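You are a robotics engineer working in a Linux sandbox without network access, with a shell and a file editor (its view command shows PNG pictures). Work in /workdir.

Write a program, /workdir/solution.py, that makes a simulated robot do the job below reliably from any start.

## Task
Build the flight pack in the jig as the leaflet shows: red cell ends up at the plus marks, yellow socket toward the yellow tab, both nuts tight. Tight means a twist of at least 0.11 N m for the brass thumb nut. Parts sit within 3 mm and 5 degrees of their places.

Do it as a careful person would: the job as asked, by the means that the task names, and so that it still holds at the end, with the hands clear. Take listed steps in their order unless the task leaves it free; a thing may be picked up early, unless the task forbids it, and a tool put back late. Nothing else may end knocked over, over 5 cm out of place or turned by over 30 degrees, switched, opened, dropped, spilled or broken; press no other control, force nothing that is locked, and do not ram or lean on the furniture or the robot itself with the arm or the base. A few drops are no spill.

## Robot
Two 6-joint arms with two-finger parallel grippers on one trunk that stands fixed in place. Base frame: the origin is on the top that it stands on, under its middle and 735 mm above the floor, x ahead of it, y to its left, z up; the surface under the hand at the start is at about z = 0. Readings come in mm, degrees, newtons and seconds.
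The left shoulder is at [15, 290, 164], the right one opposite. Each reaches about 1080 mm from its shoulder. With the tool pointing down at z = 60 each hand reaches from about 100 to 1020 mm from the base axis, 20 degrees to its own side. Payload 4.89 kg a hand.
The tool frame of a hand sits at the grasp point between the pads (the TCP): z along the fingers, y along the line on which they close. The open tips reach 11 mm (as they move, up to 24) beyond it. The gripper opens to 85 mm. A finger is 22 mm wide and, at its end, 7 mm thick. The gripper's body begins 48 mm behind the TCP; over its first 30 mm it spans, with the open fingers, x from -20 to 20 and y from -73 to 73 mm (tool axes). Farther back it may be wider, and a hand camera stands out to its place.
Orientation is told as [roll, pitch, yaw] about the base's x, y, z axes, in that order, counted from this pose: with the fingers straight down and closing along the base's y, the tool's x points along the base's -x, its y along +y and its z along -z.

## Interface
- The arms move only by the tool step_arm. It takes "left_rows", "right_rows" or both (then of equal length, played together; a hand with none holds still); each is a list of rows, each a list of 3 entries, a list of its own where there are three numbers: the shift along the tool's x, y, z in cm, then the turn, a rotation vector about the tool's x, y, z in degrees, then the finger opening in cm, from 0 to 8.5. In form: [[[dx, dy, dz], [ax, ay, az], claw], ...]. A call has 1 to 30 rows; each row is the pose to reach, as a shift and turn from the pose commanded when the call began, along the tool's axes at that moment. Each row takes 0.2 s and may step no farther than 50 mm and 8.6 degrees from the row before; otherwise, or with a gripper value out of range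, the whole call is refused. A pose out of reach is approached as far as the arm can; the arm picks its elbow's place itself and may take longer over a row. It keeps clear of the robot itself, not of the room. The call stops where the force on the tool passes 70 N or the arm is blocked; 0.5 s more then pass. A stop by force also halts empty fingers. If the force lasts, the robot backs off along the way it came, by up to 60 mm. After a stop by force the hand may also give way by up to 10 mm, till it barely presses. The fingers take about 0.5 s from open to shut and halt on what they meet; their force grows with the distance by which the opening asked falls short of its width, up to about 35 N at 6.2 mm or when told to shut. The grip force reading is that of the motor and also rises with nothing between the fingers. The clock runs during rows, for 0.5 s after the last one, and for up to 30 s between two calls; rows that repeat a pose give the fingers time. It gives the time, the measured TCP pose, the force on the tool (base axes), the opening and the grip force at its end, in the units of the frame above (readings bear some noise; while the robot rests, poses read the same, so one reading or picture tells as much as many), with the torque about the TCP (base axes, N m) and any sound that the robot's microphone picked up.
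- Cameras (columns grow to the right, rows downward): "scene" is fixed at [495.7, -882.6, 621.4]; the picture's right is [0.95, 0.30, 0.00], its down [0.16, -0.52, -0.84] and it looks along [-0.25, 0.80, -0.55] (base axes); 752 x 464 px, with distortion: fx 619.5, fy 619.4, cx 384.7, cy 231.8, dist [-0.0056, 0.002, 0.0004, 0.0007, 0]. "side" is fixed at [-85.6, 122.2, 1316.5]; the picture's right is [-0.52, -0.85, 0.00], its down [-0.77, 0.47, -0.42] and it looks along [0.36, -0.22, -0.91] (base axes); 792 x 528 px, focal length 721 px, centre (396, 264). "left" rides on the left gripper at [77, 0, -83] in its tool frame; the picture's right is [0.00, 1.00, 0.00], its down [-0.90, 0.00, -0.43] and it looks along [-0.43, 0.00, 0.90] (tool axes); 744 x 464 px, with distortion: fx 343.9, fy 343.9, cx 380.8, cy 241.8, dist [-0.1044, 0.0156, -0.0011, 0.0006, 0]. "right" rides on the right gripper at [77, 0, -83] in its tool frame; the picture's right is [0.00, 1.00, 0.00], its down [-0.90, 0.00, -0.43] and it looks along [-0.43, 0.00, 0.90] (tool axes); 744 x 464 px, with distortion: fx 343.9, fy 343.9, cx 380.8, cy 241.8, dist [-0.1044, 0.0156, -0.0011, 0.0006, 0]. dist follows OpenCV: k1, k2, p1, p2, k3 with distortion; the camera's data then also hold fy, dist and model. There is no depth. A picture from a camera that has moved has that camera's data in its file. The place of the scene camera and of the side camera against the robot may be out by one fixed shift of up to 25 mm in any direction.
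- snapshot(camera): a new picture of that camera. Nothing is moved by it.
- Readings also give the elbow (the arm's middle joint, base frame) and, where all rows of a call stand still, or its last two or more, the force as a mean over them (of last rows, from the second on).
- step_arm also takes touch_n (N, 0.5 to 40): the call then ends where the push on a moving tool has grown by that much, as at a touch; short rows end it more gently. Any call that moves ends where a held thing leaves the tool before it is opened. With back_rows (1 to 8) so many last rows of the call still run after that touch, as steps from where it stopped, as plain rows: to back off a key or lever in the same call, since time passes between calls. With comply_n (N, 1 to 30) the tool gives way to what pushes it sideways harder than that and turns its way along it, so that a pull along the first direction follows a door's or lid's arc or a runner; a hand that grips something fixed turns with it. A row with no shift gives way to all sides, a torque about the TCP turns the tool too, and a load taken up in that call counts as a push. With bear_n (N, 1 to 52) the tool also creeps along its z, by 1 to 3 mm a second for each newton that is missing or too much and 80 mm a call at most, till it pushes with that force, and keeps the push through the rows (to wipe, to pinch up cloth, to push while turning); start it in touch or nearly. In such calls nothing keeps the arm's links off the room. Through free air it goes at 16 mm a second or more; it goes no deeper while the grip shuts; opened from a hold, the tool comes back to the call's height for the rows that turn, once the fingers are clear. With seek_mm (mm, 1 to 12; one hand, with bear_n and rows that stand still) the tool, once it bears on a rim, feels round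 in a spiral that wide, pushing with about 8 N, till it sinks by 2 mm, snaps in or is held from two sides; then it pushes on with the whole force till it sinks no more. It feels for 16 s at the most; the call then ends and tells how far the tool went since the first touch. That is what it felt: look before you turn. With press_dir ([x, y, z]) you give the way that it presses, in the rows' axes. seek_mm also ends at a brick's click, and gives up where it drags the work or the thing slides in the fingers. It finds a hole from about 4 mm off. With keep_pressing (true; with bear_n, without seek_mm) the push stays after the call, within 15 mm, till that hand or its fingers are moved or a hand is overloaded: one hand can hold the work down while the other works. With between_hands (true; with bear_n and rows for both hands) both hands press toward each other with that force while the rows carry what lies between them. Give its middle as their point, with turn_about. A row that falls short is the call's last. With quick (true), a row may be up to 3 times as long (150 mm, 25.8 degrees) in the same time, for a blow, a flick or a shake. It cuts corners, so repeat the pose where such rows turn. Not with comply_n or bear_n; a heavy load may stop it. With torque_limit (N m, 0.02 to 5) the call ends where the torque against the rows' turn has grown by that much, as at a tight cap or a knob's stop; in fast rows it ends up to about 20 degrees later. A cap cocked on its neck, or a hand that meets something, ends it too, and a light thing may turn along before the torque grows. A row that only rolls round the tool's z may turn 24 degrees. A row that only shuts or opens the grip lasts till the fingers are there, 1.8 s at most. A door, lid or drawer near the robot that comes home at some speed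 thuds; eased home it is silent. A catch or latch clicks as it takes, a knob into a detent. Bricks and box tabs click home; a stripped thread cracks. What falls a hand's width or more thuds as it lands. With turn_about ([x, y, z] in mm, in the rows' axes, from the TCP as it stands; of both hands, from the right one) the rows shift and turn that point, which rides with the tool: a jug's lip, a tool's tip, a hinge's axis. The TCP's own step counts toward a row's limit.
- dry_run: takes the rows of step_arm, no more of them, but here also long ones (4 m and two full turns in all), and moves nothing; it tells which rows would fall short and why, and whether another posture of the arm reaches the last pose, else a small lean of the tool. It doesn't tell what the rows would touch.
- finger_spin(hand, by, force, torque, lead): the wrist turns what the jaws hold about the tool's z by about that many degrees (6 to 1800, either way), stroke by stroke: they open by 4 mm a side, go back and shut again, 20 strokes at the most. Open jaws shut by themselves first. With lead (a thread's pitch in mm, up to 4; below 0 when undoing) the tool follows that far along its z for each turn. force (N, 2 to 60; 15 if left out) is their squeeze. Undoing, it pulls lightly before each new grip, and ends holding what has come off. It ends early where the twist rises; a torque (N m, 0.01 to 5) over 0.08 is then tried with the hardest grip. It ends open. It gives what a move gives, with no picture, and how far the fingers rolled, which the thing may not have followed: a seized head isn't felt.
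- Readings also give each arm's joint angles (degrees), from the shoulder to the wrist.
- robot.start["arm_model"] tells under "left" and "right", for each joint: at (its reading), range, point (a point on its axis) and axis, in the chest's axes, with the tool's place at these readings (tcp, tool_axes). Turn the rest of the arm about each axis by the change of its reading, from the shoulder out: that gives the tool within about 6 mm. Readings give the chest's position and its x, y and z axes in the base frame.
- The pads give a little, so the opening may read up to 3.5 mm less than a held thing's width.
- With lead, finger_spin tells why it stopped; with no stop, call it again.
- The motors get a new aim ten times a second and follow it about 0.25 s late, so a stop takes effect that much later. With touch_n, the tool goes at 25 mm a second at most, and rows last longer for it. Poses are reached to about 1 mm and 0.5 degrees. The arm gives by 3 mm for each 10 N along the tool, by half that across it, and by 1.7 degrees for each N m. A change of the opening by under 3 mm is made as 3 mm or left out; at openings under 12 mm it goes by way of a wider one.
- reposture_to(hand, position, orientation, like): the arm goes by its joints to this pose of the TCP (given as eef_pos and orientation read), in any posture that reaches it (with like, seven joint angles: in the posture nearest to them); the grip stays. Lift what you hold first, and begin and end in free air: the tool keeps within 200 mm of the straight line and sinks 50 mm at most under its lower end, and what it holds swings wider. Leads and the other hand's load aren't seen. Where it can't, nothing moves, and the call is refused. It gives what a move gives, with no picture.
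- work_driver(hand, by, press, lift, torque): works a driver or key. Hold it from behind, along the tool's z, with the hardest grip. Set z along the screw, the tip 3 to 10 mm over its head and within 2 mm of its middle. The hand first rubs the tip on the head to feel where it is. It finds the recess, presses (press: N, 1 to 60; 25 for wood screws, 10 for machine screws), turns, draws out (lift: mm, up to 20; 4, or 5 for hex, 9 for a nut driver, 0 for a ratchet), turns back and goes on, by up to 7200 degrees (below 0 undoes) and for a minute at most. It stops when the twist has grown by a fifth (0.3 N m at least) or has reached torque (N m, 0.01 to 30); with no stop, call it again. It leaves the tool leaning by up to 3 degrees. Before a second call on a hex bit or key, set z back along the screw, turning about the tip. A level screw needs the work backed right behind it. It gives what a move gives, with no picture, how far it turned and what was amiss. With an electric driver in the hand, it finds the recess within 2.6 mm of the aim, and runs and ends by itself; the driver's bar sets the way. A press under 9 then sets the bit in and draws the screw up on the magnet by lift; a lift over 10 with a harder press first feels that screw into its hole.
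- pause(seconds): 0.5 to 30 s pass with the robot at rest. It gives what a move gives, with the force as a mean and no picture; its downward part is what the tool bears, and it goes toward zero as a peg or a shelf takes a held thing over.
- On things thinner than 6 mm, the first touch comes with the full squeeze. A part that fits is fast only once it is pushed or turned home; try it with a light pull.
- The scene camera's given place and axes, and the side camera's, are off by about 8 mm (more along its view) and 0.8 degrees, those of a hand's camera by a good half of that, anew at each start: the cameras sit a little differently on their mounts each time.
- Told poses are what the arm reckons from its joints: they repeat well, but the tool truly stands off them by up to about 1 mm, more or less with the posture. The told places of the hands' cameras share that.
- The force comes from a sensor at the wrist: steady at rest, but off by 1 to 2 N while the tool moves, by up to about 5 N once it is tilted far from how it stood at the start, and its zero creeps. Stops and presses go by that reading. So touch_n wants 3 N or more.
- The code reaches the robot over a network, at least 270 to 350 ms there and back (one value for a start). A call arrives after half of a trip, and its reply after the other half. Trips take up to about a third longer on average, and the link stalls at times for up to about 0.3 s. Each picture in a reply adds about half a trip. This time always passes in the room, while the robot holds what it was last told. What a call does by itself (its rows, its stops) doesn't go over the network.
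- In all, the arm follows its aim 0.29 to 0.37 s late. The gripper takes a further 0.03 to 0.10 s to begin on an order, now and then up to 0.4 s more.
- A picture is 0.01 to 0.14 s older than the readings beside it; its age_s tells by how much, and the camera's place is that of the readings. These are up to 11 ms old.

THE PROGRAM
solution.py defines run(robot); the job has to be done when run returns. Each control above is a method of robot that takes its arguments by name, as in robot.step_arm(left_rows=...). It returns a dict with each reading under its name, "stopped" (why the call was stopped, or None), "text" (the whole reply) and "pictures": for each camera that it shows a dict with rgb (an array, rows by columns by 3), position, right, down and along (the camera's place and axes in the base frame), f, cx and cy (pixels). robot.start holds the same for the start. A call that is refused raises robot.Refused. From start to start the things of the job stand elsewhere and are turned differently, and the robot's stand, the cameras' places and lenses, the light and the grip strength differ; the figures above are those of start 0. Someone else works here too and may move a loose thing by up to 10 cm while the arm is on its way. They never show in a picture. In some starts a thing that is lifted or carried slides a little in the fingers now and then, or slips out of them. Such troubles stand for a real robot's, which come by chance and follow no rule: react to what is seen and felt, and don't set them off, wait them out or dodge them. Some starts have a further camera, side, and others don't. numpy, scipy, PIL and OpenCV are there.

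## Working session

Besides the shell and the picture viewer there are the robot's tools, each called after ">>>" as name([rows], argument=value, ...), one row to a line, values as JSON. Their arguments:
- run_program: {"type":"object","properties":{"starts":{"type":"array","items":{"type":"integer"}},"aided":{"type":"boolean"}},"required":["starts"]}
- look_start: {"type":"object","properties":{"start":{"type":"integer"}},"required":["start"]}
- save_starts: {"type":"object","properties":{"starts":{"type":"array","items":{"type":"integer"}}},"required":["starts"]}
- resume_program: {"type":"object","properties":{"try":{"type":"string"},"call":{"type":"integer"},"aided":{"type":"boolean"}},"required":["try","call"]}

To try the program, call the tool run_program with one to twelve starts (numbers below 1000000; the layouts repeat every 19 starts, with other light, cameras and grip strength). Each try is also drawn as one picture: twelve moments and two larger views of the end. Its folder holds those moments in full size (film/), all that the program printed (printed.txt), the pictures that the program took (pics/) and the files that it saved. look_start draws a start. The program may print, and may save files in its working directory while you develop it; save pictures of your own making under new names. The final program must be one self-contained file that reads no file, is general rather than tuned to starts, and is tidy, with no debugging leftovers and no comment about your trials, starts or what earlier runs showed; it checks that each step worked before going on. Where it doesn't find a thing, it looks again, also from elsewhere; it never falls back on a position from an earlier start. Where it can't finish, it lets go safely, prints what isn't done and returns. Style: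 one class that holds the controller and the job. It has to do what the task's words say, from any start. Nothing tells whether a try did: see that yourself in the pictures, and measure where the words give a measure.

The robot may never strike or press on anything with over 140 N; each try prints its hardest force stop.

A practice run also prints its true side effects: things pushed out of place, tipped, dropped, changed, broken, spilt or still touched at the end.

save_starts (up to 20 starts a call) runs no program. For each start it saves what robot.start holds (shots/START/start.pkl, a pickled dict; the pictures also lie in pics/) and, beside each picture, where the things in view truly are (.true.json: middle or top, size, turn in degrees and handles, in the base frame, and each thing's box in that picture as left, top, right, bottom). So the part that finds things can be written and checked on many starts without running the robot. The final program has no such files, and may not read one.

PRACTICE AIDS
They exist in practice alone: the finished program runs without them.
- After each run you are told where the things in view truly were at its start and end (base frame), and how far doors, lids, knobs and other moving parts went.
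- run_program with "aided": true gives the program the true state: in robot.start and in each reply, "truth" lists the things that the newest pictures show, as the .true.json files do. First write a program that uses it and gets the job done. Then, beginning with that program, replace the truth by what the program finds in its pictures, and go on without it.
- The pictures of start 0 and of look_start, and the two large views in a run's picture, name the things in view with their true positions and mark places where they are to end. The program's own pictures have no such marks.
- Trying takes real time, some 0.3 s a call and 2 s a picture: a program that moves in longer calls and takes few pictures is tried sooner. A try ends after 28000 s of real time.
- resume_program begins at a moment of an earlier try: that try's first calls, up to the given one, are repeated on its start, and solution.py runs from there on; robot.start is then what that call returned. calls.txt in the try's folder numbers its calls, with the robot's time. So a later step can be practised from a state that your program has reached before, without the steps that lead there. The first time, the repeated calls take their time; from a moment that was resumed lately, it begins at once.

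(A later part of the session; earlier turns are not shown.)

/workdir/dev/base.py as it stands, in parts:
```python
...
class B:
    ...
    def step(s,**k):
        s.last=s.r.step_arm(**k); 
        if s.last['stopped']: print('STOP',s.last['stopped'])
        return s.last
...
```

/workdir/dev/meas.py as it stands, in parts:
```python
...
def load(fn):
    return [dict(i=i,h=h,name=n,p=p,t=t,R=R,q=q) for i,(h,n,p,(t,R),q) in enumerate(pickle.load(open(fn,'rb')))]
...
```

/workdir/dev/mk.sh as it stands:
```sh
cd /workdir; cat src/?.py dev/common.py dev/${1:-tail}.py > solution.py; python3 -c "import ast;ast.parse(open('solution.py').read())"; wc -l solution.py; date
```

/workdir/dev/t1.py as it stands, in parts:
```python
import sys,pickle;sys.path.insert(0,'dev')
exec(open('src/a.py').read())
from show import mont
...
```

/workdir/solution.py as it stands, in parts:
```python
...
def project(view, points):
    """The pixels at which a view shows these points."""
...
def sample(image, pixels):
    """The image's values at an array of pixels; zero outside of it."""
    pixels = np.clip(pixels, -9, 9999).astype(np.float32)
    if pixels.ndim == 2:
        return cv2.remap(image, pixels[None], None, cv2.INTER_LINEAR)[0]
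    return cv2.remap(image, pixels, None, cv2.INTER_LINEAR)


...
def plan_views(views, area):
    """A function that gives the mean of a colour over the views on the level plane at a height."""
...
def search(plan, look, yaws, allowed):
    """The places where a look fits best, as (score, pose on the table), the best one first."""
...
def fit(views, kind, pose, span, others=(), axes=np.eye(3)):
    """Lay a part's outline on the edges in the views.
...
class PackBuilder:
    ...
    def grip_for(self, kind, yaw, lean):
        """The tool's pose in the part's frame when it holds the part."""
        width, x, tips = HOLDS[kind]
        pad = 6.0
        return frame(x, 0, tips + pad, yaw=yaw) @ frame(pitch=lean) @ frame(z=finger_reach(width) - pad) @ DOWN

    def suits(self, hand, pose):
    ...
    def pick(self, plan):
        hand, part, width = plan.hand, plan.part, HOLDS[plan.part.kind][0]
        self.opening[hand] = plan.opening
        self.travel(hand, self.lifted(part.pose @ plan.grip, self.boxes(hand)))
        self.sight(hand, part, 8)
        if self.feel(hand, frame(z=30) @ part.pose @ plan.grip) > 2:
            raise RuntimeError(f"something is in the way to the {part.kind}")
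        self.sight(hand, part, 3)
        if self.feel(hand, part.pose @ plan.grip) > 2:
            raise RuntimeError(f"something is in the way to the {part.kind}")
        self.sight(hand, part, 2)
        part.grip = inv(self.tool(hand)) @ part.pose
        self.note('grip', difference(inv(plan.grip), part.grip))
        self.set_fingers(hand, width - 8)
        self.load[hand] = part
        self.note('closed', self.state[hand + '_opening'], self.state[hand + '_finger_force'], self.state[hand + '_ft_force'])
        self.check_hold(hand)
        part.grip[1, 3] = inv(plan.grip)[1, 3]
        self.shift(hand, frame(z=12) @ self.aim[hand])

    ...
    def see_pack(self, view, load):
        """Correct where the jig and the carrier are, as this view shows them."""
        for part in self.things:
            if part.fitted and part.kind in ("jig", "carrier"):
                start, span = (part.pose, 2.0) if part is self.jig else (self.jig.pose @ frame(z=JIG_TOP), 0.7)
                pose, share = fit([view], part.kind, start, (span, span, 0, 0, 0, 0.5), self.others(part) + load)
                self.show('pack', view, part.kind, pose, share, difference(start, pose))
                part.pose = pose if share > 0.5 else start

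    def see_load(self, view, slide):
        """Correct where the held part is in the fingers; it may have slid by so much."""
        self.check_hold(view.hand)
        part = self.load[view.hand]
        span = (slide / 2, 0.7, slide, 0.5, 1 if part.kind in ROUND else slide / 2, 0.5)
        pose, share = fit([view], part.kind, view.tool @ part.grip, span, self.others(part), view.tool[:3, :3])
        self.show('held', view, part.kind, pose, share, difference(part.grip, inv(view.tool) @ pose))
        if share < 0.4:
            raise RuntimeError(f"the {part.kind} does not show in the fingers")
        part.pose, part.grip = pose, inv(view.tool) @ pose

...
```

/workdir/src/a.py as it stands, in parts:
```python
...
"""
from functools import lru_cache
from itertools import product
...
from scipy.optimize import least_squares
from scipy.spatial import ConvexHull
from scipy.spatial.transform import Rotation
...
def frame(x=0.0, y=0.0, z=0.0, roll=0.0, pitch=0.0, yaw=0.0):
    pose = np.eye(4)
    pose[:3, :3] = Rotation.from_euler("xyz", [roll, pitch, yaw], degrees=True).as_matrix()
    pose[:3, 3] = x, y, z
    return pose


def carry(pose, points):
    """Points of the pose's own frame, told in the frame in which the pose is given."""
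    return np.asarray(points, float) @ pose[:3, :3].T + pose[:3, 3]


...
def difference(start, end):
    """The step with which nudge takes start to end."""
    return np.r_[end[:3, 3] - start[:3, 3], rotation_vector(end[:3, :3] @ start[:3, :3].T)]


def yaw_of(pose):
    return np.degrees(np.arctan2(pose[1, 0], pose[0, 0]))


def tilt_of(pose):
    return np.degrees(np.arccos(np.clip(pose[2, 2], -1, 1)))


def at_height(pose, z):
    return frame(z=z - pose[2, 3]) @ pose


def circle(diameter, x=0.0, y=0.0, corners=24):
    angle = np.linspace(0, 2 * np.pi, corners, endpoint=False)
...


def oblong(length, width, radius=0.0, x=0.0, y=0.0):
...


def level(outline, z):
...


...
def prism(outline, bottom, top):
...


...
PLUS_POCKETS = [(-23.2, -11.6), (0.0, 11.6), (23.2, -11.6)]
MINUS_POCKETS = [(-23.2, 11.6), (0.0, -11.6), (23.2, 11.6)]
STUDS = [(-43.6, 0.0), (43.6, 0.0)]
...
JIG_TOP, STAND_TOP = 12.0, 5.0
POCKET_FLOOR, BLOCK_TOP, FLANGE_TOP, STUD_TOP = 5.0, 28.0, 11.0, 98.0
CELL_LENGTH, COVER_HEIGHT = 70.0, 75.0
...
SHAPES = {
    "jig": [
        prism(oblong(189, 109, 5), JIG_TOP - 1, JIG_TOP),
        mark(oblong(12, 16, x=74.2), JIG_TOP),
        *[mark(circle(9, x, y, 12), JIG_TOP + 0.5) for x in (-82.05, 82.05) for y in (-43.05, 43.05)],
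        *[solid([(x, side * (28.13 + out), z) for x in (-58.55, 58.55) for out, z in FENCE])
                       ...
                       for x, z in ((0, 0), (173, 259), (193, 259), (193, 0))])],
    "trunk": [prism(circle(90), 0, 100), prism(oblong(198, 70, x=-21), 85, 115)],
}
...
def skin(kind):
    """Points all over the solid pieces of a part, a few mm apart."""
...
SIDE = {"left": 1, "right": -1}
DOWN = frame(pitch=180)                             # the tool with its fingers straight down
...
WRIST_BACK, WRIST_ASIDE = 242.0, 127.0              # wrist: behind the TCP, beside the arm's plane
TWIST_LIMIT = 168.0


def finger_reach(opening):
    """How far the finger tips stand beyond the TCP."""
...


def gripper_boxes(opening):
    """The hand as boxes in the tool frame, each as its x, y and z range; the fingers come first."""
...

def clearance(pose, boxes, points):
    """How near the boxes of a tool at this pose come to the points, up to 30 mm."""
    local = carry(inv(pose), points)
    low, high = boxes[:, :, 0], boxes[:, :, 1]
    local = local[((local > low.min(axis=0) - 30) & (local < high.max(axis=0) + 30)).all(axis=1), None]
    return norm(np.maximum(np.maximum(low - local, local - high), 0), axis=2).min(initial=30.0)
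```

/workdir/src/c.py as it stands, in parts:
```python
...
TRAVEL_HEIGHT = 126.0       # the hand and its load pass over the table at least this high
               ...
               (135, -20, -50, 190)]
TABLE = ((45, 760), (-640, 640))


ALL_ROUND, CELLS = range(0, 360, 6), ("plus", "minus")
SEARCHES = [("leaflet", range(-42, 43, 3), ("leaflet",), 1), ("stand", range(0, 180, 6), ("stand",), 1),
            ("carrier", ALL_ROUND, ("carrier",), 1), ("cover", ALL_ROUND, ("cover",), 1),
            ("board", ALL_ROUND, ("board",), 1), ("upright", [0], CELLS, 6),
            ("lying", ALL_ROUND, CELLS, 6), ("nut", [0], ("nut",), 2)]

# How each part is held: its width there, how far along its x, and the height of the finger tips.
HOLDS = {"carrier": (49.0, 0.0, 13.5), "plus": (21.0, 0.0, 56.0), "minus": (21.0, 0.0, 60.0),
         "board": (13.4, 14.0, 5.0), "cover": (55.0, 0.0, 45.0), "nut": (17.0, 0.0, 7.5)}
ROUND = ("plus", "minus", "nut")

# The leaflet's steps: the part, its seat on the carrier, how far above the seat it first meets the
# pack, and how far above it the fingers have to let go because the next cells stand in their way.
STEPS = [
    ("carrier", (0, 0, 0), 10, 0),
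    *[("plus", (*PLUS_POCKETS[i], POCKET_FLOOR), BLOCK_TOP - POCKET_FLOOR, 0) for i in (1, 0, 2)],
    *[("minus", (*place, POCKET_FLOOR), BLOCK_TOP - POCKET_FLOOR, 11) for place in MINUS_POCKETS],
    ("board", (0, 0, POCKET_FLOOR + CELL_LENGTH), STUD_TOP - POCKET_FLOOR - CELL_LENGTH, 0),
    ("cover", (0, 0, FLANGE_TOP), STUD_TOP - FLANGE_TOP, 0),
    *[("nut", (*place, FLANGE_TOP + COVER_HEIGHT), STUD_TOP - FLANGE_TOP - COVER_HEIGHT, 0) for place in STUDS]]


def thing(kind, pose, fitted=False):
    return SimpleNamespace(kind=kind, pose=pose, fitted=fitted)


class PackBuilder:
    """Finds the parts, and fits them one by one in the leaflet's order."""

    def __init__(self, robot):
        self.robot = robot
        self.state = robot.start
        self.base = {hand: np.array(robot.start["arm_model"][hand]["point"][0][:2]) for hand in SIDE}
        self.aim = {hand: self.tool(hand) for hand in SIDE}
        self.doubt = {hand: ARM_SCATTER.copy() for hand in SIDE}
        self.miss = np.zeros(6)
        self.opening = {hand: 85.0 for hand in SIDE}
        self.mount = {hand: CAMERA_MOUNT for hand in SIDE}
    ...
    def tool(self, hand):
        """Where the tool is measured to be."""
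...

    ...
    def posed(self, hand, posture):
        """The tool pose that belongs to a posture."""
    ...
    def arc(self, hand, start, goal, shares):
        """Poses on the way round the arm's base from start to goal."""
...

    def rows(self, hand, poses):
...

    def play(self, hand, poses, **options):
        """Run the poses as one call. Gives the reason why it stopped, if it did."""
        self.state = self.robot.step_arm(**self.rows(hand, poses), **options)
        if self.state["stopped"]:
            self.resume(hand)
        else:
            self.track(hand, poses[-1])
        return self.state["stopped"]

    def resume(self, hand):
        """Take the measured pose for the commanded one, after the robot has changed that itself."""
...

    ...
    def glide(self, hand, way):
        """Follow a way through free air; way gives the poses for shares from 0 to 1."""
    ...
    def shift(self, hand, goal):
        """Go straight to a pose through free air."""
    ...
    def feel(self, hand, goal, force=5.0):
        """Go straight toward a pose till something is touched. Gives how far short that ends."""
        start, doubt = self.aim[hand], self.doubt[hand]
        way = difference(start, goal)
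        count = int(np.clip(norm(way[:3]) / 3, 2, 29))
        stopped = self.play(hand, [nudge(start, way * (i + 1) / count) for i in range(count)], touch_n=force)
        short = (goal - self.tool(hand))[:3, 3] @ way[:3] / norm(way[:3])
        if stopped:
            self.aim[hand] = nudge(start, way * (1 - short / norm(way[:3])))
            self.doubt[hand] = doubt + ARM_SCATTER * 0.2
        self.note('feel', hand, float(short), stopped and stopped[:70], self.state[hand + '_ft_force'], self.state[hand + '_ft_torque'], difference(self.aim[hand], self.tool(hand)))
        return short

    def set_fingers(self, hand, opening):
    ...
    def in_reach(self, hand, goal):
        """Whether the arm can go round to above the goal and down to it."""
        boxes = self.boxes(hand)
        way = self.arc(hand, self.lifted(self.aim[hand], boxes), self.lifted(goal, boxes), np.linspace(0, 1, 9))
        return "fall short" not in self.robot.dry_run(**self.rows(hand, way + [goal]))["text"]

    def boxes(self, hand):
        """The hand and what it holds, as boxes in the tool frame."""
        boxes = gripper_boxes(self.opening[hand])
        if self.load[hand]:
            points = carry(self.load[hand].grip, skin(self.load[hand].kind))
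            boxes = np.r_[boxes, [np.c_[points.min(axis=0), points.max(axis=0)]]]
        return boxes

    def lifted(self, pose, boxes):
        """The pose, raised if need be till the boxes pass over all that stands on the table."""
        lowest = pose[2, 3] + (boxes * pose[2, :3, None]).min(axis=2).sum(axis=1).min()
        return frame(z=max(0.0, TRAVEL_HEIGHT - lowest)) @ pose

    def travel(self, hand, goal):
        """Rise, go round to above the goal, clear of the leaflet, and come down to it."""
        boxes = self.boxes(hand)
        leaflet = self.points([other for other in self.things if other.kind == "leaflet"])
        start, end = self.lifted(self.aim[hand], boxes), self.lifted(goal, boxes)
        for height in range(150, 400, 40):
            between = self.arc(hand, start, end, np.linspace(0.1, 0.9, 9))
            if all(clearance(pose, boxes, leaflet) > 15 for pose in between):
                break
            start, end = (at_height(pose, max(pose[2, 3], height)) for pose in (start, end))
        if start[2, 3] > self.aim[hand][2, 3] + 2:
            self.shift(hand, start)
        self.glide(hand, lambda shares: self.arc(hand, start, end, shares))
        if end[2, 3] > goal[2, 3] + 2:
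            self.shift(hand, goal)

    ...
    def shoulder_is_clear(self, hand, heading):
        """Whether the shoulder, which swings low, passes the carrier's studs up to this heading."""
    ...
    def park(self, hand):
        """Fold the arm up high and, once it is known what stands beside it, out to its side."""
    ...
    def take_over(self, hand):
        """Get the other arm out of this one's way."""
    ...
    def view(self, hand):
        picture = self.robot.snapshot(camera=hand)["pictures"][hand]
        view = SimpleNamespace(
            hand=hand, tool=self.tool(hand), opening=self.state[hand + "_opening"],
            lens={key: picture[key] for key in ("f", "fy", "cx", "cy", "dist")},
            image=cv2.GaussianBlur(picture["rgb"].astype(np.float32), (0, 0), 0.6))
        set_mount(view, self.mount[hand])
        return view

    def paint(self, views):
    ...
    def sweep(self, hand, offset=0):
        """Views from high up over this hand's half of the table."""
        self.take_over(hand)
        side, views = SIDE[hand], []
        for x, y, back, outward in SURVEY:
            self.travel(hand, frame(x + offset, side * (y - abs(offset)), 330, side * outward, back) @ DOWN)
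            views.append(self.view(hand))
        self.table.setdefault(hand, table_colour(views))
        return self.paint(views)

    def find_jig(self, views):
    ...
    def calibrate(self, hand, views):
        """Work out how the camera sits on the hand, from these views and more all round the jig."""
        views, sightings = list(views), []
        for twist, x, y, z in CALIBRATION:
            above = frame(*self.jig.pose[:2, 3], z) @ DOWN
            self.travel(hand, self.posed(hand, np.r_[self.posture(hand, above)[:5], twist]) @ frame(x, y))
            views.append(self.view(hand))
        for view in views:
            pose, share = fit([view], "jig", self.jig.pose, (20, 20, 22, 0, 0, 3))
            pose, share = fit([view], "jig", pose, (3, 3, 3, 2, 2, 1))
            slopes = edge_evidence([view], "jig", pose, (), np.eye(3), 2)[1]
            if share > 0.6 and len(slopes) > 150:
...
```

```bash
cd /workdir && python3 - <<'E'
import re
a=open('src/a.py').read()
a=a.replace('''    "trunk": [prism(circle(90), 0, 100), prism(oblong(198, 70, x=-21), 85, 115)],''','''    "trunk": [prism(circle(90), 0, 95), prism(oblong(150, 56, 5), 90, 106)],''')
a=a.replace('from functools import lru_cache','from collections import namedtuple\nfrom functools import lru_cache')
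a=a.replace('from scipy.spatial import ConvexHull','from scipy.spatial import ConvexHull, cKDTree')
a=a.replace('''TWIST_LIMIT = 168.0
''','''WRIST_LENGTH = 100.0                                # from the wrist to the forearm's end
TWIST_LIMIT = 168.0
''')
a=a.replace('''def clearance(pose, boxes, points):''','''def underside(pose, boxes):
    """The height of the lowest corner of the boxes of a tool at this pose."""
    return pose[2, 3] + (boxes * pose[2, :3, None]).min(axis=2).sum(axis=1).min()


def clearance(pose, boxes, points):''')
open('src/a.py','w').write(a)

c=open('src/c.py').read()
i=c.index('TABLE = (('); j=c.index('def thing(')
c=c[:i]+'''TABLE = ((45, 760), (-640, 640))
SWEEP_OFFSETS = (0, -45, 45, -80)

# What to look for: the look, the turns to try, the kinds that look so, and how many there are.
ALL_ROUND, CELLS = range(0, 360, 6), ("plus", "minus")
SEARCHES = [("leaflet", range(-42, 43, 3), ("leaflet",), 1), ("stand", range(0, 180, 6), ("stand",), 1),
            ("carrier", ALL_ROUND, ("carrier",), 1), ("cover", ALL_ROUND, ("cover",), 1),
            ("board", ALL_ROUND, ("board",), 1), ("upright", [0], CELLS, 6),
            ("lying", ALL_ROUND, CELLS, 6), ("nut", [0], ("nut",), 2)]

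# How each part is held: its width there, how far along its x, and the height of the finger tips.
HOLDS = {"carrier": (49.0, 0.0, 13.5), "plus": (21.0, 0.0, 56.0), "minus": (21.0, 0.0, 60.0),
         "board": (13.4, 14.0, 5.0), "cover": (55.0, 0.0, 45.0), "nut": (17.0, 0.0, 9.5)}
ROUND = ("plus", "minus", "nut")
LEANS, STEEP_LEANS = (0, 12, -12, 24, -24), (45, -45, 60, -60, 70, -70)
THREAD_PITCH, NUT_TWIST, LEAST_TWIST = 0.8, 0.16, 0.125

# The leaflet's steps: the part, its seat on the carrier, how far above the seat it first meets the
# pack, and how far above it the push ends, because of the next cells or because the thread begins.
Step = namedtuple("Step", "kind place entry rest")
CELL_TOP, COVER_TOP = POCKET_FLOOR + CELL_LENGTH, FLANGE_TOP + COVER_HEIGHT
STEPS = [
    Step("carrier", (0, 0, 0), 10, 0),
    *[Step("plus", (*PLUS_POCKETS[i], POCKET_FLOOR), BLOCK_TOP - POCKET_FLOOR, 0) for i in (1, 0, 2)],
    *[Step("minus", (*place, POCKET_FLOOR), BLOCK_TOP - POCKET_FLOOR, 11) for place in MINUS_POCKETS],
    Step("board", (0, 0, CELL_TOP), STUD_TOP - CELL_TOP, 0),
    Step("cover", (0, 0, FLANGE_TOP), STUD_TOP - FLANGE_TOP, 0),
    *[Step("nut", (*place, COVER_TOP), STUD_TOP - COVER_TOP, 4.5) for place in STUDS]]
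NAMES = {"plus": "red-up cell", "minus": "red-down cell"}


def name(kind):
    return NAMES.get(kind, kind)


def stands(part):
    return tilt_of(part.pose) < 45


'''+c[j:]
c=c.replace('''    def lifted(self, pose, boxes):
        """The pose, raised if need be till the boxes pass over all that stands on the table."""
        lowest = pose[2, 3] + (boxes * pose[2, :3, None]).min(axis=2).sum(axis=1).min()
        return frame(z=max(0.0, TRAVEL_HEIGHT - lowest)) @ pose
''','''    def lifted(self, hand, pose):
        """The pose, raised if need be till the hand and its load pass over all that stands about."""
        return frame(z=max(0.0, TRAVEL_HEIGHT - underside(pose, self.boxes(hand)))) @ pose

    def rise(self, hand, least=0.0):
        """Go straight up, out of the reach of the things on the table."""
        goal = self.lifted(hand, frame(z=least) @ self.aim[hand])
        if goal[2, 3] > self.aim[hand][2, 3] + 2:
            self.shift(hand, goal)
''')
c=c.replace('''        boxes = self.boxes(hand)
        way = self.arc(hand, self.lifted(self.aim[hand], boxes), self.lifted(goal, boxes), np.linspace(0, 1, 9))
''','''        way = self.arc(hand, self.lifted(hand, self.aim[hand]), self.lifted(hand, goal), np.linspace(0, 1, 9))
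''')
c=c.replace('''        start, end = self.lifted(self.aim[hand], boxes), self.lifted(goal, boxes)
''','''        start, end = self.lifted(hand, self.aim[hand]), self.lifted(hand, goal)
''')
c=c.replace('''        if start[2, 3] > self.aim[hand][2, 3] + 2:
            self.shift(hand, start)
        self.glide(hand, lambda shares: self.arc(hand, start, end, shares))
''','''        self.rise(hand, start[2, 3] - self.aim[hand][2, 3])
        self.glide(hand, lambda shares: [self.lifted(hand, pose) for pose in self.arc(hand, start, end, shares)])
''')
c=c.replace('''        points = carry(self.load[hand].grip''','''        points = carry(self.load[hand].grip''')
c=c.replace('''        views, sightings = list(views), []
''','''        self.take_over(hand)
        views, sightings = list(views), []
''')
c=c.replace('''        self.state = self.robot.step_arm(**self.rows(hand, poses), **options)
        if self.state["stopped"]:
''','''        self.state = self.robot.step_arm(**self.rows(hand, poses), **options)
        self.note('played', hand)
        if self.state["stopped"]:
''')
open('src/c.py','w').write(c)
E
cat > src/d.py <<'E'

    def vacant(self, places, things):
        """Which of the places on the table none of these things stands on."""
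        free = np.ones(places.shape[:-1], bool)
        for one in things:
            corners = carry(one.pose, np.concatenate([piece.corners for piece in SHAPES[one.kind]]))
            edges = ConvexHull(corners[:, :2]).equations
            free &= (places @ edges[:, :2].T + edges[:, 2]).max(axis=-1) > 4
        return free

    def floor_at(self, pose):
        """The height of what a part at this place stands on."""
        for kind, top in (("stand", STAND_TOP), ("jig", JIG_TOP)):
            if not self.vacant(pose[None, :2, 3], [one for one in self.things if one.kind == kind])[0]:
                return top
        return 0.0

    def polarity(self, views, pose):
        """The kind of a standing cell, by whether the views show its upper end red."""
        pixels = [project(view, carry(pose, level(circle(15), CELL_LENGTH - 1))) for view in views]
        free = np.array([sample(view.free, at) for view, at in zip(views, pixels)])
        red = np.array([sample(view.colours["red"], at) for view, at in zip(views, pixels)])
        self.note('red', float((free * red).sum() / max(free.sum(), 1)), float(free.sum()))
        return "plus" if (free * red).sum() > 0.3 * free.sum() else "minus"

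    def identify(self, views, look, pose):
        """The thing that a look found at this place, if its outline shows there too."""
        kind, others = look, self.things
        if look == "leaflet":
            return thing(kind, fit(views, kind, pose, (8, 15, 0, 0, 0, 5), others)[0])
        if look == "upright":
            pose = at_height(pose, self.floor_at(pose))
            kind = self.polarity(views, pose)
        elif look == "lying":
            kind, pose = "plus", pose @ frame(-CELL_LENGTH / 2, 0, 10.5, pitch=90)
        turn = 0 if look in ("upright", "nut") else 6
        pose, share = fit(views, kind, pose, (8, 8, 0, 0, 0, turn), others)
        self.note('identify', look, kind, pose[:3, 3], yaw_of(pose), share)
        return thing(kind, pose) if share > 0.45 else None

    def lacking(self, kinds, total):
        return sum(one.kind in kinds for one in self.things) < total

    def discover(self, views):
        """Find all that is not yet part of the pack. Tells whether nothing is lacking."""
        self.things = [one for one in self.things if one.fitted]
        plan = plan_views(views, TABLE)
        for look, yaws, kinds, total in SEARCHES:
            under = ("stand",) if look == "upright" else ()
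            free = self.vacant(plan.places, [one for one in self.things if one.kind not in under])
            for score, pose in search(plan, look, yaws, free)[:total + 3]:
                self.note('score', look, float(score))
                taken = [one for one in self.things if one.kind not in under]
                if self.lacking(kinds, total) and self.vacant(pose[None, :2, 3], taken)[0]:
                    self.things += filter(None, [self.identify(views, look, pose)])
        self.note('discovered', views)
        return not any(self.lacking(kinds, total) for _, _, kinds, total in SEARCHES)

    def look_round(self, offset):
        return [view for hand in SIDE for view in self.sweep(hand, offset)]

    def survey(self):
        """Find the jig, calibrate both cameras on it and find the parts."""
        for hand in SIDE:
            self.rise(hand, max(0, 350 - self.aim[hand][2, 3]))
        views = []
        for offset in SWEEP_OFFSETS:
            views += self.look_round(offset)
            self.jig = self.find_jig(views)
            if self.jig:
                break
        else:
            raise RuntimeError("the jig is not in sight")
        views = [view for hand in ("right", "left")
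                 for view in self.calibrate(hand, [view for view in views if view.hand == hand])]
        self.things = [thing("trunk", frame(), True), self.jig]
        for offset in SWEEP_OFFSETS[1:]:
            if self.discover(views):
                break
            views += self.look_round(offset)
E
cat > src/e.py <<'E'

    # ---------------------------------------------------------------------------------- planning

    def others(self, part):
        """All that stands about, but for this part and what the hands hold."""
        return [one for one in self.things if not any(one is it for it in (part, *self.load.values()))]

    def seat(self, step):
        """The pose in which a step's part is to end."""
        for one in self.things:
            if one.fitted and one.kind == "carrier":
                return one.pose @ frame(*step.place)
        return self.jig.pose @ frame(z=JIG_TOP) @ frame(*step.place)

    def grip_for(self, part, yaw, lean):
        """The tool's pose in the part's frame when it holds the part, the tips clear of the table."""
        width, x, tips = HOLDS[part.kind]
        if part.kind in CELLS and not stands(part):
            tips = 0.7 * CELL_LENGTH
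        pad = 6.0
        grip = frame(x, 0, tips + pad, yaw=yaw) @ frame(pitch=lean) @ frame(z=finger_reach(width) - pad) @ DOWN
        return grip

    def strain(self, hand, pose):
        """How awkward it is for the arm to stand like this; infinite where it may not."""
        heading, radius, z, pitch, roll, twist = self.posture(hand, pose)
        forearm = z - WRIST_BACK * pose[2, 2] + WRIST_LENGTH * np.sin(np.radians(pitch))
        if abs(twist) > TWIST_LIMIT or not 200 < radius < 950 or forearm < 175 \
                or not self.shoulder_is_clear(hand, heading):
            return np.inf
        return (abs(twist) + pitch ** 2 + roll ** 2) / 60 + radius / 100 + max(0, 250 - radius) / 4

    def room(self, pose, opening, points):
        """How near the hand comes to the points and, less strictly, to the table."""
        boxes = gripper_boxes(opening)
        return min(clearance(pose, boxes, points), 2 * underside(pose, boxes))

    def obstacles(self, part, place):
        points = self.points(self.others(part))
        return points[norm(points[:, :2] - place[:2, 3], axis=1) < 300]

    def ways_to_place(self, part, goal, leans):
        """For each hand and lean, the cost of each turn of the grip with the part at the goal."""
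        points, ways = self.obstacles(part, goal), {}
        for lean, yaw in product(leans, range(0, 360, 10 if part.kind in ROUND else 180)):
            pose = goal @ self.grip_for(part, yaw, lean)
            strains = {hand: self.strain(hand, pose) for hand in SIDE}
            room = self.room(pose, HOLDS[part.kind][0] + 5, points) if min(strains.values()) < np.inf else 0
            for hand, strain in strains.items():
                if room > 1 and strain < np.inf:
                    ways.setdefault((hand, lean), {})[yaw] = 30 / min(room, 6) + strain
        return ways

    def ways_to_move(self, part, goal, leans):
        """The plans by which one grip takes the part from where it is to the goal."""
        width, ways = HOLDS[part.kind][0], self.ways_to_place(part, goal, leans)
        points = self.obstacles(part, part.pose)
        yaws = range(0, 360, 15 if part.kind in ROUND and stands(part) else 180)
        for (hand, lean), yaw in product(ways, yaws):
            costs = ways[hand, lean]
            last_yaw = min(costs, key=costs.get) if part.kind in ROUND else yaw
            pose = part.pose @ self.grip_for(part, yaw, lean)
            pose[2, 3] += max(0, 3 - underside(pose, gripper_boxes(width)[:1]))
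            cost = costs.get(last_yaw, np.inf) + self.strain(hand, pose)
            for spare in (16, 8) if cost < np.inf else ():
                room = min(self.room(pose, width + spare, points), spare / 2)
                if room > 1.5:
                    yield SimpleNamespace(cost=cost + 40 / room, hand=hand, part=part, lean=lean,
                                          grip=inv(part.pose) @ pose, opening=width + spare,
                                          turn=frame(yaw=last_yaw - yaw))

    def plan(self, parts, goal, leans):
        """Choose among the parts, the hands and the grips; the roomiest and plainest first."""
        plans = [plan for part in parts for plan in self.ways_to_move(part, goal, leans)]
        tried = []
        for plan in sorted(plans, key=lambda plan: plan.cost):
            choice = (plan.hand, id(plan.part), plan.lean)
            if tried.count(choice) < 4:
                tried.append(choice)
                self.take_over(plan.hand)
                if self.in_reach(plan.hand, plan.part.pose @ plan.grip):
                    self.note('plan', plan.part.kind, plan.hand, plan.part.pose[:3, 3], 'lean', plan.lean, 'open', plan.opening, 'cost', float(plan.cost), len(tried), 'to', goal[:3, 3])
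                    return plan
        return None

    def spare_places(self, part):
        """A few free places on the table where the part could stand, the nearest first."""
        places = np.array(list(product(range(200, 481, 20), range(-280, 281, 20))), float)
        size = norm(skin(part.kind)[:, :2], axis=1).max()
        gap = cKDTree(self.points(self.others(part))[:, :2]).query(places)[0] - size
        merit = np.minimum(gap, 60) - 0.1 * norm(places - part.pose[:2, 3], axis=1)
        merit[(gap < 20) | ~self.vacant(places, self.others(part))] = -np.inf
        for _ in range(5):
            if merit.max() > -np.inf:
                best = places[merit.argmax()]
                merit[norm(places - best, axis=1) < 70] = -np.inf
                yield frame(*best, yaw=yaw_of(part.pose) if stands(part) else 0)

    # --------------------------------------------------------------------------- taking and leaving

    def sight(self, hand, part, span):
        """Look at a part where it stands and correct its pose; it may be out by span."""
        view = self.view(hand)
        turn = 0 if part.kind in ROUND and stands(part) else span / 2
        pose, share = fit([view], part.kind, part.pose, (span, span, 0, 0, 0, turn), self.others(part))
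        self.show('sight', view, part.kind, pose, share, difference(part.pose, pose))
        if share < 0.5 or not self.is_right_way_up(view, part.kind, pose):
            raise RuntimeError(f"the {name(part.kind)} is not where it was seen")
        part.pose = pose

    def is_right_way_up(self, view, kind, pose):
        return kind not in CELLS or tilt_of(pose) > 45 or self.polarity(self.paint([view]), pose) == kind

    def is_held(self, hand, part):
        return -4.5 < self.state[hand + "_opening"] - HOLDS[part.kind][0] < 3

    def pick(self, plan):
        """Come down to the part, looking at it on the way, and take it."""
        hand, part = plan.hand, plan.part
        self.opening[hand] = plan.opening
        self.travel(hand, self.lifted(hand, part.pose @ plan.grip))
        self.sight(hand, part, 8)
        for height, span in ((30, 3), (0, 2)):
            if self.feel(hand, frame(z=height) @ part.pose @ plan.grip) > 2:
                raise RuntimeError(f"something is in the way to the {name(part.kind)}")
            self.sight(hand, part, span)
        part.origin, part.grip = part.pose, inv(self.tool(hand)) @ part.pose
        part.grip[1, 3] = inv(plan.grip)[1, 3]
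        self.set_fingers(hand, 0)
        self.note('closed', self.state[hand + '_opening'], self.state[hand + '_finger_force'], self.state[hand + '_ft_force'])
        if not self.is_held(hand, part):
            self.set_fingers(hand, plan.opening)
            raise RuntimeError(f"the {name(part.kind)} is not between the fingers")
        self.load[hand] = part
        self.rise(hand, 12)

    def ease(self, hand):
        """Stop pushing down, so that the hand stays where it is when the fingers open."""
        self.play(hand, [at_height(self.aim[hand], self.tool(hand)[2, 3])])

    def let_go(self, hand, spare):
        self.load[hand] = None
        self.set_fingers(hand, min(self.state[hand + "_opening"] + spare, 85))
        self.rise(hand, 45)

    def put_down(self, hand, pose):
        """Set the held part down at this pose."""
        part = self.load[hand]
        goal = pose @ inv(part.grip)
        self.travel(hand, self.lifted(hand, goal))
        self.feel(hand, frame(z=-1.5) @ goal, 6)
        self.ease(hand)
        self.let_go(hand, 10)
        part.pose = pose

    def rearrange(self, kind):
        """Stand a part of this kind in a free place, or else a part that crowds it."""
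        loose = [one for one in self.things if one.kind in HOLDS and not one.fitted]
        for part in loose:
            if {kind, part.kind} == set(CELLS) and not stands(part):
                part.kind, part.pose = kind, part.pose @ frame(z=CELL_LENGTH, roll=180)
        wanted = [part for part in loose if part.kind == kind]
        if not wanted:
            raise RuntimeError(f"no {name(kind)} is in sight")
        crowding = [part for part in loose if part.kind != kind and stands(part)
                    and norm((part.pose - wanted[0].pose)[:2, 3]) < 140]
        crowding.sort(key=lambda part: norm((part.pose - wanted[0].pose)[:2, 3]))
        for part in wanted + crowding:
            for place in self.spare_places(part):
                plan = self.plan([part], place, LEANS + STEEP_LEANS[:2] if stands(part) else STEEP_LEANS)
                if plan:
                    self.pick(plan)
                    return self.put_down(plan.hand, place @ plan.turn)
        raise RuntimeError(f"no hand has room to take the {name(kind)}")

    def plan_step(self, step, parts):
        leans = (0,) if step.kind == "nut" else LEANS
        return self.plan(parts, frame(z=step.rest) @ self.seat(step), leans)

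    def fetch(self, step):
        """Take a part for the step, in a grip that suits its seat."""
        for _ in range(4):
            plan = self.plan_step(step, [one for one in self.things
                                         if one.kind == step.kind and stands(one) and not one.fitted])
            if plan:
                self.pick(plan)
                return plan
            self.rearrange(step.kind)
        raise RuntimeError(f"no grip on the {name(step.kind)} suits its seat")

    # ------------------------------------------------------------------------------------ fitting

    def see_pack(self, view):
        """Correct where the jig and the carrier are, as this view shows them."""
        for part in self.things:
            if part.fitted and part.kind in ("jig", "carrier"):
                start, span = (part.pose, 2.0) if part is self.jig else (self.jig.pose @ frame(z=JIG_TOP), 0.7)
                others = self.others(part) + [self.load[view.hand]]
                pose, share = fit([view], part.kind, start, (span, span, 0, 0, 0, 0.5), others)
                self.show('pack', view, part.kind, pose, share, difference(start, pose))
                part.pose = pose if share > 0.5 else start

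    def see_load(self, view, slide):
        """Correct where the held part is in the fingers; it may have slid by so much."""
        part = self.load[view.hand]
        span = (slide / 2, 0.7, slide, 0.5, 1 if part.kind in ROUND else slide / 2, 0.5)
        pose, share = fit([view], part.kind, view.tool @ part.grip, span, self.others(part), view.tool[:3, :3])
        self.show('held', view, part.kind, pose, share, difference(part.grip, inv(view.tool) @ pose))
        if share < 0.4 or not self.is_held(view.hand, part):
            raise RuntimeError(f"the {name(part.kind)} does not sit in the fingers as it did")
        part.pose, part.grip = pose, inv(view.tool) @ pose

    def insert(self, plan, step):
        """Lower the held part onto its seat and push it home; aim anew if it catches."""
        hand, part = plan.hand, plan.part

        def goal(z, x=0.0, y=0.0):
            return frame(z=z) @ self.seat(step) @ plan.turn @ inv(part.grip) @ frame(x, y)

        self.travel(hand, self.lifted(hand, goal(step.entry + 15)))
        for x, y in ((0, 0), (0, 0), (1.3, 0), (-1.3, 0), (0, 1.3), (0, -1.3)):
            view = self.view(hand)
            self.see_load(view, 10)
            self.see_pack(view)
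            self.feel(hand, goal(step.entry + 12, x, y))
            self.feel(hand, goal(step.rest - 3, x, y), 12)
            self.ease(hand)
            self.see_load(self.view(hand), 6)
            self.note('off', difference(self.seat(step) @ plan.turn, part.pose))
            if (part.pose - self.seat(step))[2, 3] < step.rest + 2.5:
                return
            self.rise(hand, 15)
        raise RuntimeError(f"the {name(part.kind)} does not go in")

    def twist_held(self, hand):
        """Turn the nut on in small steps. Gives the greatest twist that it bears at rest."""
        posture = self.posture(hand, self.aim[hand])
        self.shift(hand, self.posed(hand, np.r_[posture[:5], np.clip(posture[5], -70, 150)]))
        zero, greatest = self.state[hand + "_ft_torque"][2], 0.0
        opening = self.state[hand + "_opening"]
        self.set_fingers(hand, 0)
        for _ in range(32):
            self.play(hand, [self.aim[hand] @ frame(yaw=2.5)] * 2)
            greatest = max(greatest, self.state[hand + "_ft_torque"][2] - zero)
            if greatest >= NUT_TWIST:
                break
        self.note('twist', float(greatest), _, self.state[hand + '_opening'], self.state[hand + '_finger_force'])
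        self.set_fingers(hand, opening)
        return greatest

    def tighten(self, hand, step):
        """Spin the nut down its stud till it holds the twist."""
        self.load[hand] = None
        lowest = self.seat(step)[2, 3] + HOLDS["nut"][2] + finger_reach(HOLDS["nut"][0])
        for _ in range(8):
            self.state = self.robot.finger_spin(hand=hand, by=900, torque=NUT_TWIST, lead=THREAD_PITCH)
            stopped, self.opening[hand] = self.state["stopped"], self.state[hand + "_opening"]
            self.resume(hand)
            self.note('spin', self.state['fingers rolled'], stopped, self.tool(hand)[:3, 3], self.state[hand + '_ft_force'])
            self.rise(hand, max(0, lowest - self.aim[hand][2, 3]), 0)
            if stopped and self.twist_held(hand) >= LEAST_TWIST:
                return
        raise RuntimeError("the nut does not get tight")

    def height_over_seat(self, hand, step, part):
        """How far above its seat a look shows the step's part; infinite if it does not show."""
        view, seat = self.view(hand), self.seat(step)
        pose, share = max((fit([view], step.kind, frame(z=z) @ seat, (2, 2, 5, 1, 1, 1), self.others(part))
                           for z in {0, step.rest}), key=lambda result: result[1])
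        self.show('check', view, step.kind, pose, share, difference(seat, pose))
        shows = share > 0.55 and tilt_of(pose) < 3 and self.is_right_way_up(view, step.kind, pose)
        return (pose - seat)[2, 3] if shows else np.inf

    def confirm(self, plan, step):
        """Make sure that the part is home; press a cell down that has not slid home by itself."""
        hand = plan.hand
        for turn in (0, 50, -100):
            posture = self.posture(hand, self.aim[hand])
            posture[5] -= turn * np.sign(posture[5])
            if turn:
                self.travel(hand, self.posed(hand, posture))
            if self.height_over_seat(hand, step, plan.part) < 2.8:
                plan.part.pose, plan.part.fitted = self.seat(step), True
                return
            if step.kind == "minus":
                goal = frame(z=step.rest - 3) @ self.seat(step) @ plan.turn @ plan.grip
                self.opening[hand] = 0
                self.travel(hand, self.lifted(hand, goal))
                self.feel(hand, goal, 8)
                self.opening[hand] = plan.opening
                self.rise(hand)
        raise RuntimeError(f"the {name(step.kind)} does not show in its seat")

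    def find_at_seat(self, step):
        """Look whether a part that is nowhere on the table is at its seat. Gives a plan if so."""
        part = thing(step.kind, frame(z=step.rest) @ self.seat(step))
        plan = self.plan_step(step, [part])
        if not plan:
            return None
        self.opening[plan.hand], plan.turn = plan.opening, frame()
        self.travel(plan.hand, self.lifted(plan.hand, frame(z=45) @ part.pose @ plan.grip))
        if self.height_over_seat(plan.hand, step, part) > step.rest + 4:
            return None
        self.things.append(part)
        if step.kind == "nut":
            self.feel(plan.hand, part.pose @ plan.grip)
        return plan

    # ------------------------------------------------------------------------------------ the job

    def assemble(self, step):
        """Carry out one step of the leaflet."""
        kinds, total = next(search[2:] for search in SEARCHES if step.kind in search[2])
        plan = self.find_at_seat(step) if self.lacking(kinds, total) else None
        if not plan:
            plan = self.fetch(step)
            self.insert(plan, step)
        if step.kind == "nut":
            self.tighten(plan.hand, step)
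        self.let_go(plan.hand, 5 if step.kind in ROUND else 10)
        self.confirm(plan, step)

    def free_hands(self):
        """Put back what a hand still holds, and lift both hands clear."""
        for hand, part in self.load.items():
            if part and self.state[hand + "_opening"] > 5:
                self.put_down(hand, part.origin)
            self.load[hand] = None
            self.rise(hand)
            self.opening[hand] = 85.0

    def persist(self, step):
        """Carry out a step; after a mishap, free the hands, look round anew and try again."""
        for attempt in range(6):
            try:
                if attempt:
                    self.free_hands()
                    self.discover(self.look_round(SWEEP_OFFSETS[(attempt - 1) % len(SWEEP_OFFSETS)]))
                return self.assemble(step)
            except (RuntimeError, self.robot.Refused) as mishap:
                print(f"While fitting the {name(step.kind)}: {mishap}.")
                self.note('mishap')
        raise RuntimeError(f"the {name(step.kind)} could not be fitted")

    def withdraw(self):
        """Leave both hands open, empty and clear of the work."""
        try:
            self.free_hands()
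            for hand in SIDE:
                self.park(hand)
        except (RuntimeError, self.robot.Refused) as mishap:
            print(f"The hands could not be drawn back all the way: {mishap}.")

    def build(self):
        left = list(STEPS)
        try:
            self.survey()
            while left:
                self.note('==', left[0].kind)
                self.persist(left[0])
                left.pop(0)
            print("The pack is built and both nuts are tight.")
        except (RuntimeError, self.robot.Refused) as mishap:
            print(f"Stopped because {mishap}. Not fitted: {', '.join(name(step.kind) for step in left)}.")
        self.withdraw()


def run(robot):
    PackBuilder(robot).build()
E
python3 - <<'E'
e=open('/workdir/src/e.py').read()
e=e.replace('''        grip = frame(x, 0, tips + pad, yaw=yaw) @ frame(pitch=lean) @ frame(z=finger_reach(width) - pad) @ DOWN
        return grip
''','''        return frame(x, 0, tips + pad, yaw=yaw) @ frame(pitch=lean) @ frame(z=finger_reach(width) - pad) @ DOWN
''').replace(", the tips clear of the table.",".")
e=e.replace('''            self.rise(hand, max(0, lowest - self.aim[hand][2, 3]), 0)
''','''            if self.aim[hand][2, 3] < lowest:
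                self.shift(hand, at_height(self.aim[hand], lowest + 1))
''')
e=e.replace('''        self.load[hand] = part
        self.rise(hand, 12)
''','''        self.load[hand] = part
        self.shift(hand, frame(z=12) @ self.aim[hand])
''')
open('/workdir/src/e.py','w').write(e)
E
cat > dev/common.py <<'E'


import pickle, traceback
np.set_printoptions(precision=2,suppress=True,linewidth=200)
SHOTS=[]; LOG=[]; DISC=[]
def _pack(v): return (v.hand,v.tool,v.opening,v.lens,cv2.imencode('.png',v.image.round().astype(np.uint8))[1])
def _note(s,*a):
    if a[0]=='played':
        t=[l for l in s.state['text'].split('\n') if not l.startswith(('left','right','chest','time'))]
        if not t: return
        a=('reply',a[1],' | '.join(t)[:300],s.tool(a[1])[:3,3],s.state[a[1]+'_opening'])
    if a[0]=='discovered':
        DISC.append(dict(views=[_pack(v) for v in a[1]],mount=dict(s.mount),table=s.table,things=[(t.kind,t.pose,t.fitted) for t in s.things],truth=TRUTH[-len(a[1]):]))
        a=('discovered',len(DISC)-1,' '.join(f"{t.kind}({t.pose[0,3]:.0f},{t.pose[1,3]:.0f},{yaw_of(t.pose):.0f}{'' if stands(t) else ',lying'})" for t in s.things if not t.fitted))
    if a[0]=='mishap': a=('MISHAP',traceback.format_exc().strip().split('\n')[-1],[l.split()[-1] for l in traceback.format_exc().split('\n') if l.startswith('  File')])
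    LOG.append(' '.join(map(str,[getattr(s,'calls',0),f"{s.state['time']:.0f}s",*[round(float(x),2) if isinstance(x,float) else x for x in a]])))
def _show(s,tag,v,kind,pose,share,d):
    _note(s,tag,kind,'#%d'%len(SHOTS),float(share),d)
    SHOTS.append(dict(tag=tag,kind=kind,pose=pose,share=share,view=_pack(v),mount=s.mount[v.hand],things=[(t.kind,t.pose,t.fitted) for t in s.things],truth=TRUTH[-1] if TRUTH else None))
PackBuilder.note=_note; PackBuilder.show=_show
TRUTH=[]
class Counted:
    def __init__(s,r): s.r=r; s.start=r.start; s.Refused=r.Refused; s.n=0
    def __getattr__(s,k):
        def f(**a):
            s.n+=1; s.b.calls=s.n; o=getattr(s.r,k)(**a)
            if k=='snapshot': TRUTH.append(o.get('truth'))
            return o
        return f
def _save():
    pickle.dump(SHOTS,open('shots.pkl','wb')); pickle.dump(DISC,open('disc.pkl','wb')); open('log.txt','w').write('\n'.join(LOG)+'\n')
E
cat > dev/tail.py <<'E'
def run(robot):
    r=Counted(robot); b=r.b=PackBuilder(r)
    try: b.build()
    except Exception: traceback.print_exc()
    _save()
E
sh dev/mk.sh; python3 -m pyflakes solution.py 2>&1 | head
```

```text
1239 solution.py
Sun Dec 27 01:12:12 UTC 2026
python3.13: No module named pyflakes
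```

>>> run_program(starts=[0,1,11], aided=true)

```text
start 0: the program ran to its end; ended at 973 s after 285 calls; force stops 0; side effects: none; picture: runs/015_start0/film.png
truly, at the start (base frame, mm): black cell carrier middle [288.0, -265.0, 49.0], turned 127.0 degrees; green contact board middle [149.0, -167.0, 8.0], turned 29.0 degrees; orange pack cover middle [431.0, -348.0, 38.0], turned -137.0 degrees; green lithium cell middle [151.0, 109.0, 35.0], turned 49.0 degrees; green lithium cell middle [290.0, 135.0, 40.0], turned -40.0 degrees; green lithium cell middle [344.0, 160.0, 40.0], turned 89.0 degrees; green lithium cell middle [290.0, 83.0, 40.0], turned 60.0 degrees; green lithium cell middle [419.0, 198.0, 35.0], turned -68.0 degrees; green lithium cell middle [350.0, 83.0, 40.0], turned 160.0 degrees; brass thumb nut middle [91.0, -58.0, 9.0], turned -19.0 degrees; brass thumb nut middle [204.0, -83.0, 9.0], turned 125.0 degrees; leaflet middle [623.0, -3.0, 133.0], turned -82.0 degrees; blue cell stand middle [320.0, 135.0, 12.0], turned -90.0 degrees
truly, at the end (base frame, mm): black cell carrier middle [330.0, -105.0, 61.0], turned -91.0 degrees; green contact board middle [330.0, -100.0, 95.0], turned -90.0 degrees; orange pack cover middle [330.0, -99.0, 61.0], turned -90.0 degrees; green lithium cell middle [341.0, -100.0, 52.0], turned 46.0 degrees; green lithium cell middle [341.0, -76.0, 52.0], turned -61.0 degrees; green lithium cell middle [319.0, -77.0, 52.0], turned 39.0 degrees; green lithium cell middle [318.0, -100.0, 52.0], turned 41.0 degrees; green lithium cell middle [318.0, -123.0, 52.0], turned -154.0 degrees; green lithium cell middle [341.0, -123.0, 52.0], turned 163.0 degrees; brass thumb nut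 middle [330.0, -143.0, 108.0], turned -119.0 degrees; brass thumb nut middle [330.0, -56.0, 108.0], turned 98.0 degrees
The pack is built and both nuts are tight.

start 1: the program ran to its end; ended at 1448 s after 460 calls; force stops 0; side effects: none; picture: runs/015_start1/film.png
truly, at the start (base frame, mm): black cell carrier middle [137.0, -144.0, 49.0], turned -170.0 degrees; green contact board middle [455.0, -191.0, 8.0], turned 135.0 degrees; orange pack cover middle [390.0, -352.0, 38.0], turned 61.0 degrees; green lithium cell middle [348.0, 289.0, 35.0], turned 43.0 degrees; green lithium cell middle [255.0, 123.0, 40.0], turned -42.0 degrees; green lithium cell middle [470.0, 106.0, 35.0], turned -76.0 degrees; green lithium cell middle [253.0, 71.0, 40.0], turned 58.0 degrees; green lithium cell middle [324.0, 231.0, 10.0], turned 177.0 degrees; green lithium cell middle [313.0, 69.0, 40.0], turned 158.0 degrees; brass thumb nut middle [261.0, -88.0, 9.0], turned -151.0 degrees; brass thumb nut middle [189.0, -36.0, 9.0], turned -123.0 degrees; leaflet middle [639.0, -102.0, 133.0], turned -94.0 degrees; blue cell stand middle [285.0, 122.0, 12.0], turned -92.0 degrees
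truly, at the end (base frame, mm): black cell carrier middle [330.0, -106.0, 61.0], turned -91.0 degrees; green contact board middle [330.0, -100.0, 95.0], turned -90.0 degrees; orange pack cover middle [330.0, -100.0, 61.0], turned -90.0 degrees; green lithium cell middle [341.0, -100.0, 52.0], turned -16.0 degrees; green lithium cell middle [342.0, -77.0, 52.0], turned -62.0 degrees; green lithium cell middle [319.0, -77.0, 52.0], turned -133.0 degrees; green lithium cell middle [319.0, -100.0, 52.0], turned 26.0 degrees; green lithium cell middle [318.0, -124.0, 52.0], turned -46.0 degrees; green lithium cell middle [341.0, -123.0, 52.0], turned 153.0 degrees; brass thumb nut middle [330.0, -57.0, 108.0], turned -138.0 degrees; brass thumb nut middle [330.0, -144.0, 108.0], turned -180.0 degrees
While fitting the red-up cell: the red-up cell does not go in.
While fitting the red-up cell: the red-up cell does not go in.
While fitting the nut: no nut is in sight.
The pack is built and both nuts are tight.

start 11: the program ran to its end; ended at 480 s after 212 calls; force stops 0; side effects: none; picture: runs/015_start11/film.png
truly, at the start (base frame, mm): black cell carrier middle [158.0, -301.0, 49.0], turned 157.0 degrees; green contact board middle [494.0, -152.0, 8.0], turned -46.0 degrees; orange pack cover middle [478.0, -306.0, 38.0], turned -91.0 degrees; green lithium cell middle [344.0, 279.0, 10.0], turned -2.0 degrees; green lithium cell middle [325.0, 166.0, 40.0], turned -45.0 degrees; green lithium cell middle [487.0, 176.0, 35.0], turned 63.0 degrees; green lithium cell middle [321.0, 114.0, 40.0], turned 55.0 degrees; green lithium cell middle [380.0, 276.0, 10.0], turned -1.0 degrees; green lithium cell middle [381.0, 109.0,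 40.0], turned 155.0 degrees; brass thumb nut middle [316.0, -76.0, 9.0], turned -80.0 degrees; brass thumb nut middle [247.0, -15.0, 9.0], turned -167.0 degrees; blue cell stand middle [355.0, 164.0, 12.0], turned -95.0 degrees; leaflet middle [701.0, -30.0, 133.0], turned -94.0 degrees
truly, at the end (base frame, mm): black cell carrier middle [169.0, -306.0, 49.0], turned 158.0 degrees; green contact board middle [494.0, -152.0, 8.0], turned -46.0 degrees; orange pack cover middle [478.0, -306.0, 38.0], turned -91.0 degrees; green lithium cell middle [344.0, 279.0, 10.0], turned -2.0 degrees; green lithium cell middle [325.0, 166.0, 40.0], turned -45.0 degrees; green lithium cell middle [487.0, 176.0, 35.0], turned 63.0 degrees; green lithium cell middle [321.0, 114.0, 40.0], turned 55.0 degrees; green lithium cell middle [380.0, 276.0, 10.0], turned -1.0 degrees; green lithium cell middle [381.0, 109.0, 40.0], turned 155.0 degrees; brass thumb nut middle [316.0, -76.0, 9.0], turned -80.0 degrees; brass thumb nut middle [247.0, -15.0, 9.0], turned -167.0 degrees
While fitting the carrier: the carrier is not where it was seen.
While fitting the carrier: the carrier is not where it was seen.
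While fitting the carrier: no carrier is in sight.
While fitting the carrier: no carrier is in sight.
While fitting the carrier: no carrier is in sight.
While fitting the carrier: no carrier is in sight.
Stopped because the carrier could not be fitted. Not fitted: carrier, red-up cell, red-up cell, red-up cell, red-down cell, red-down cell, red-down cell, board, cover, nut, nut.
```

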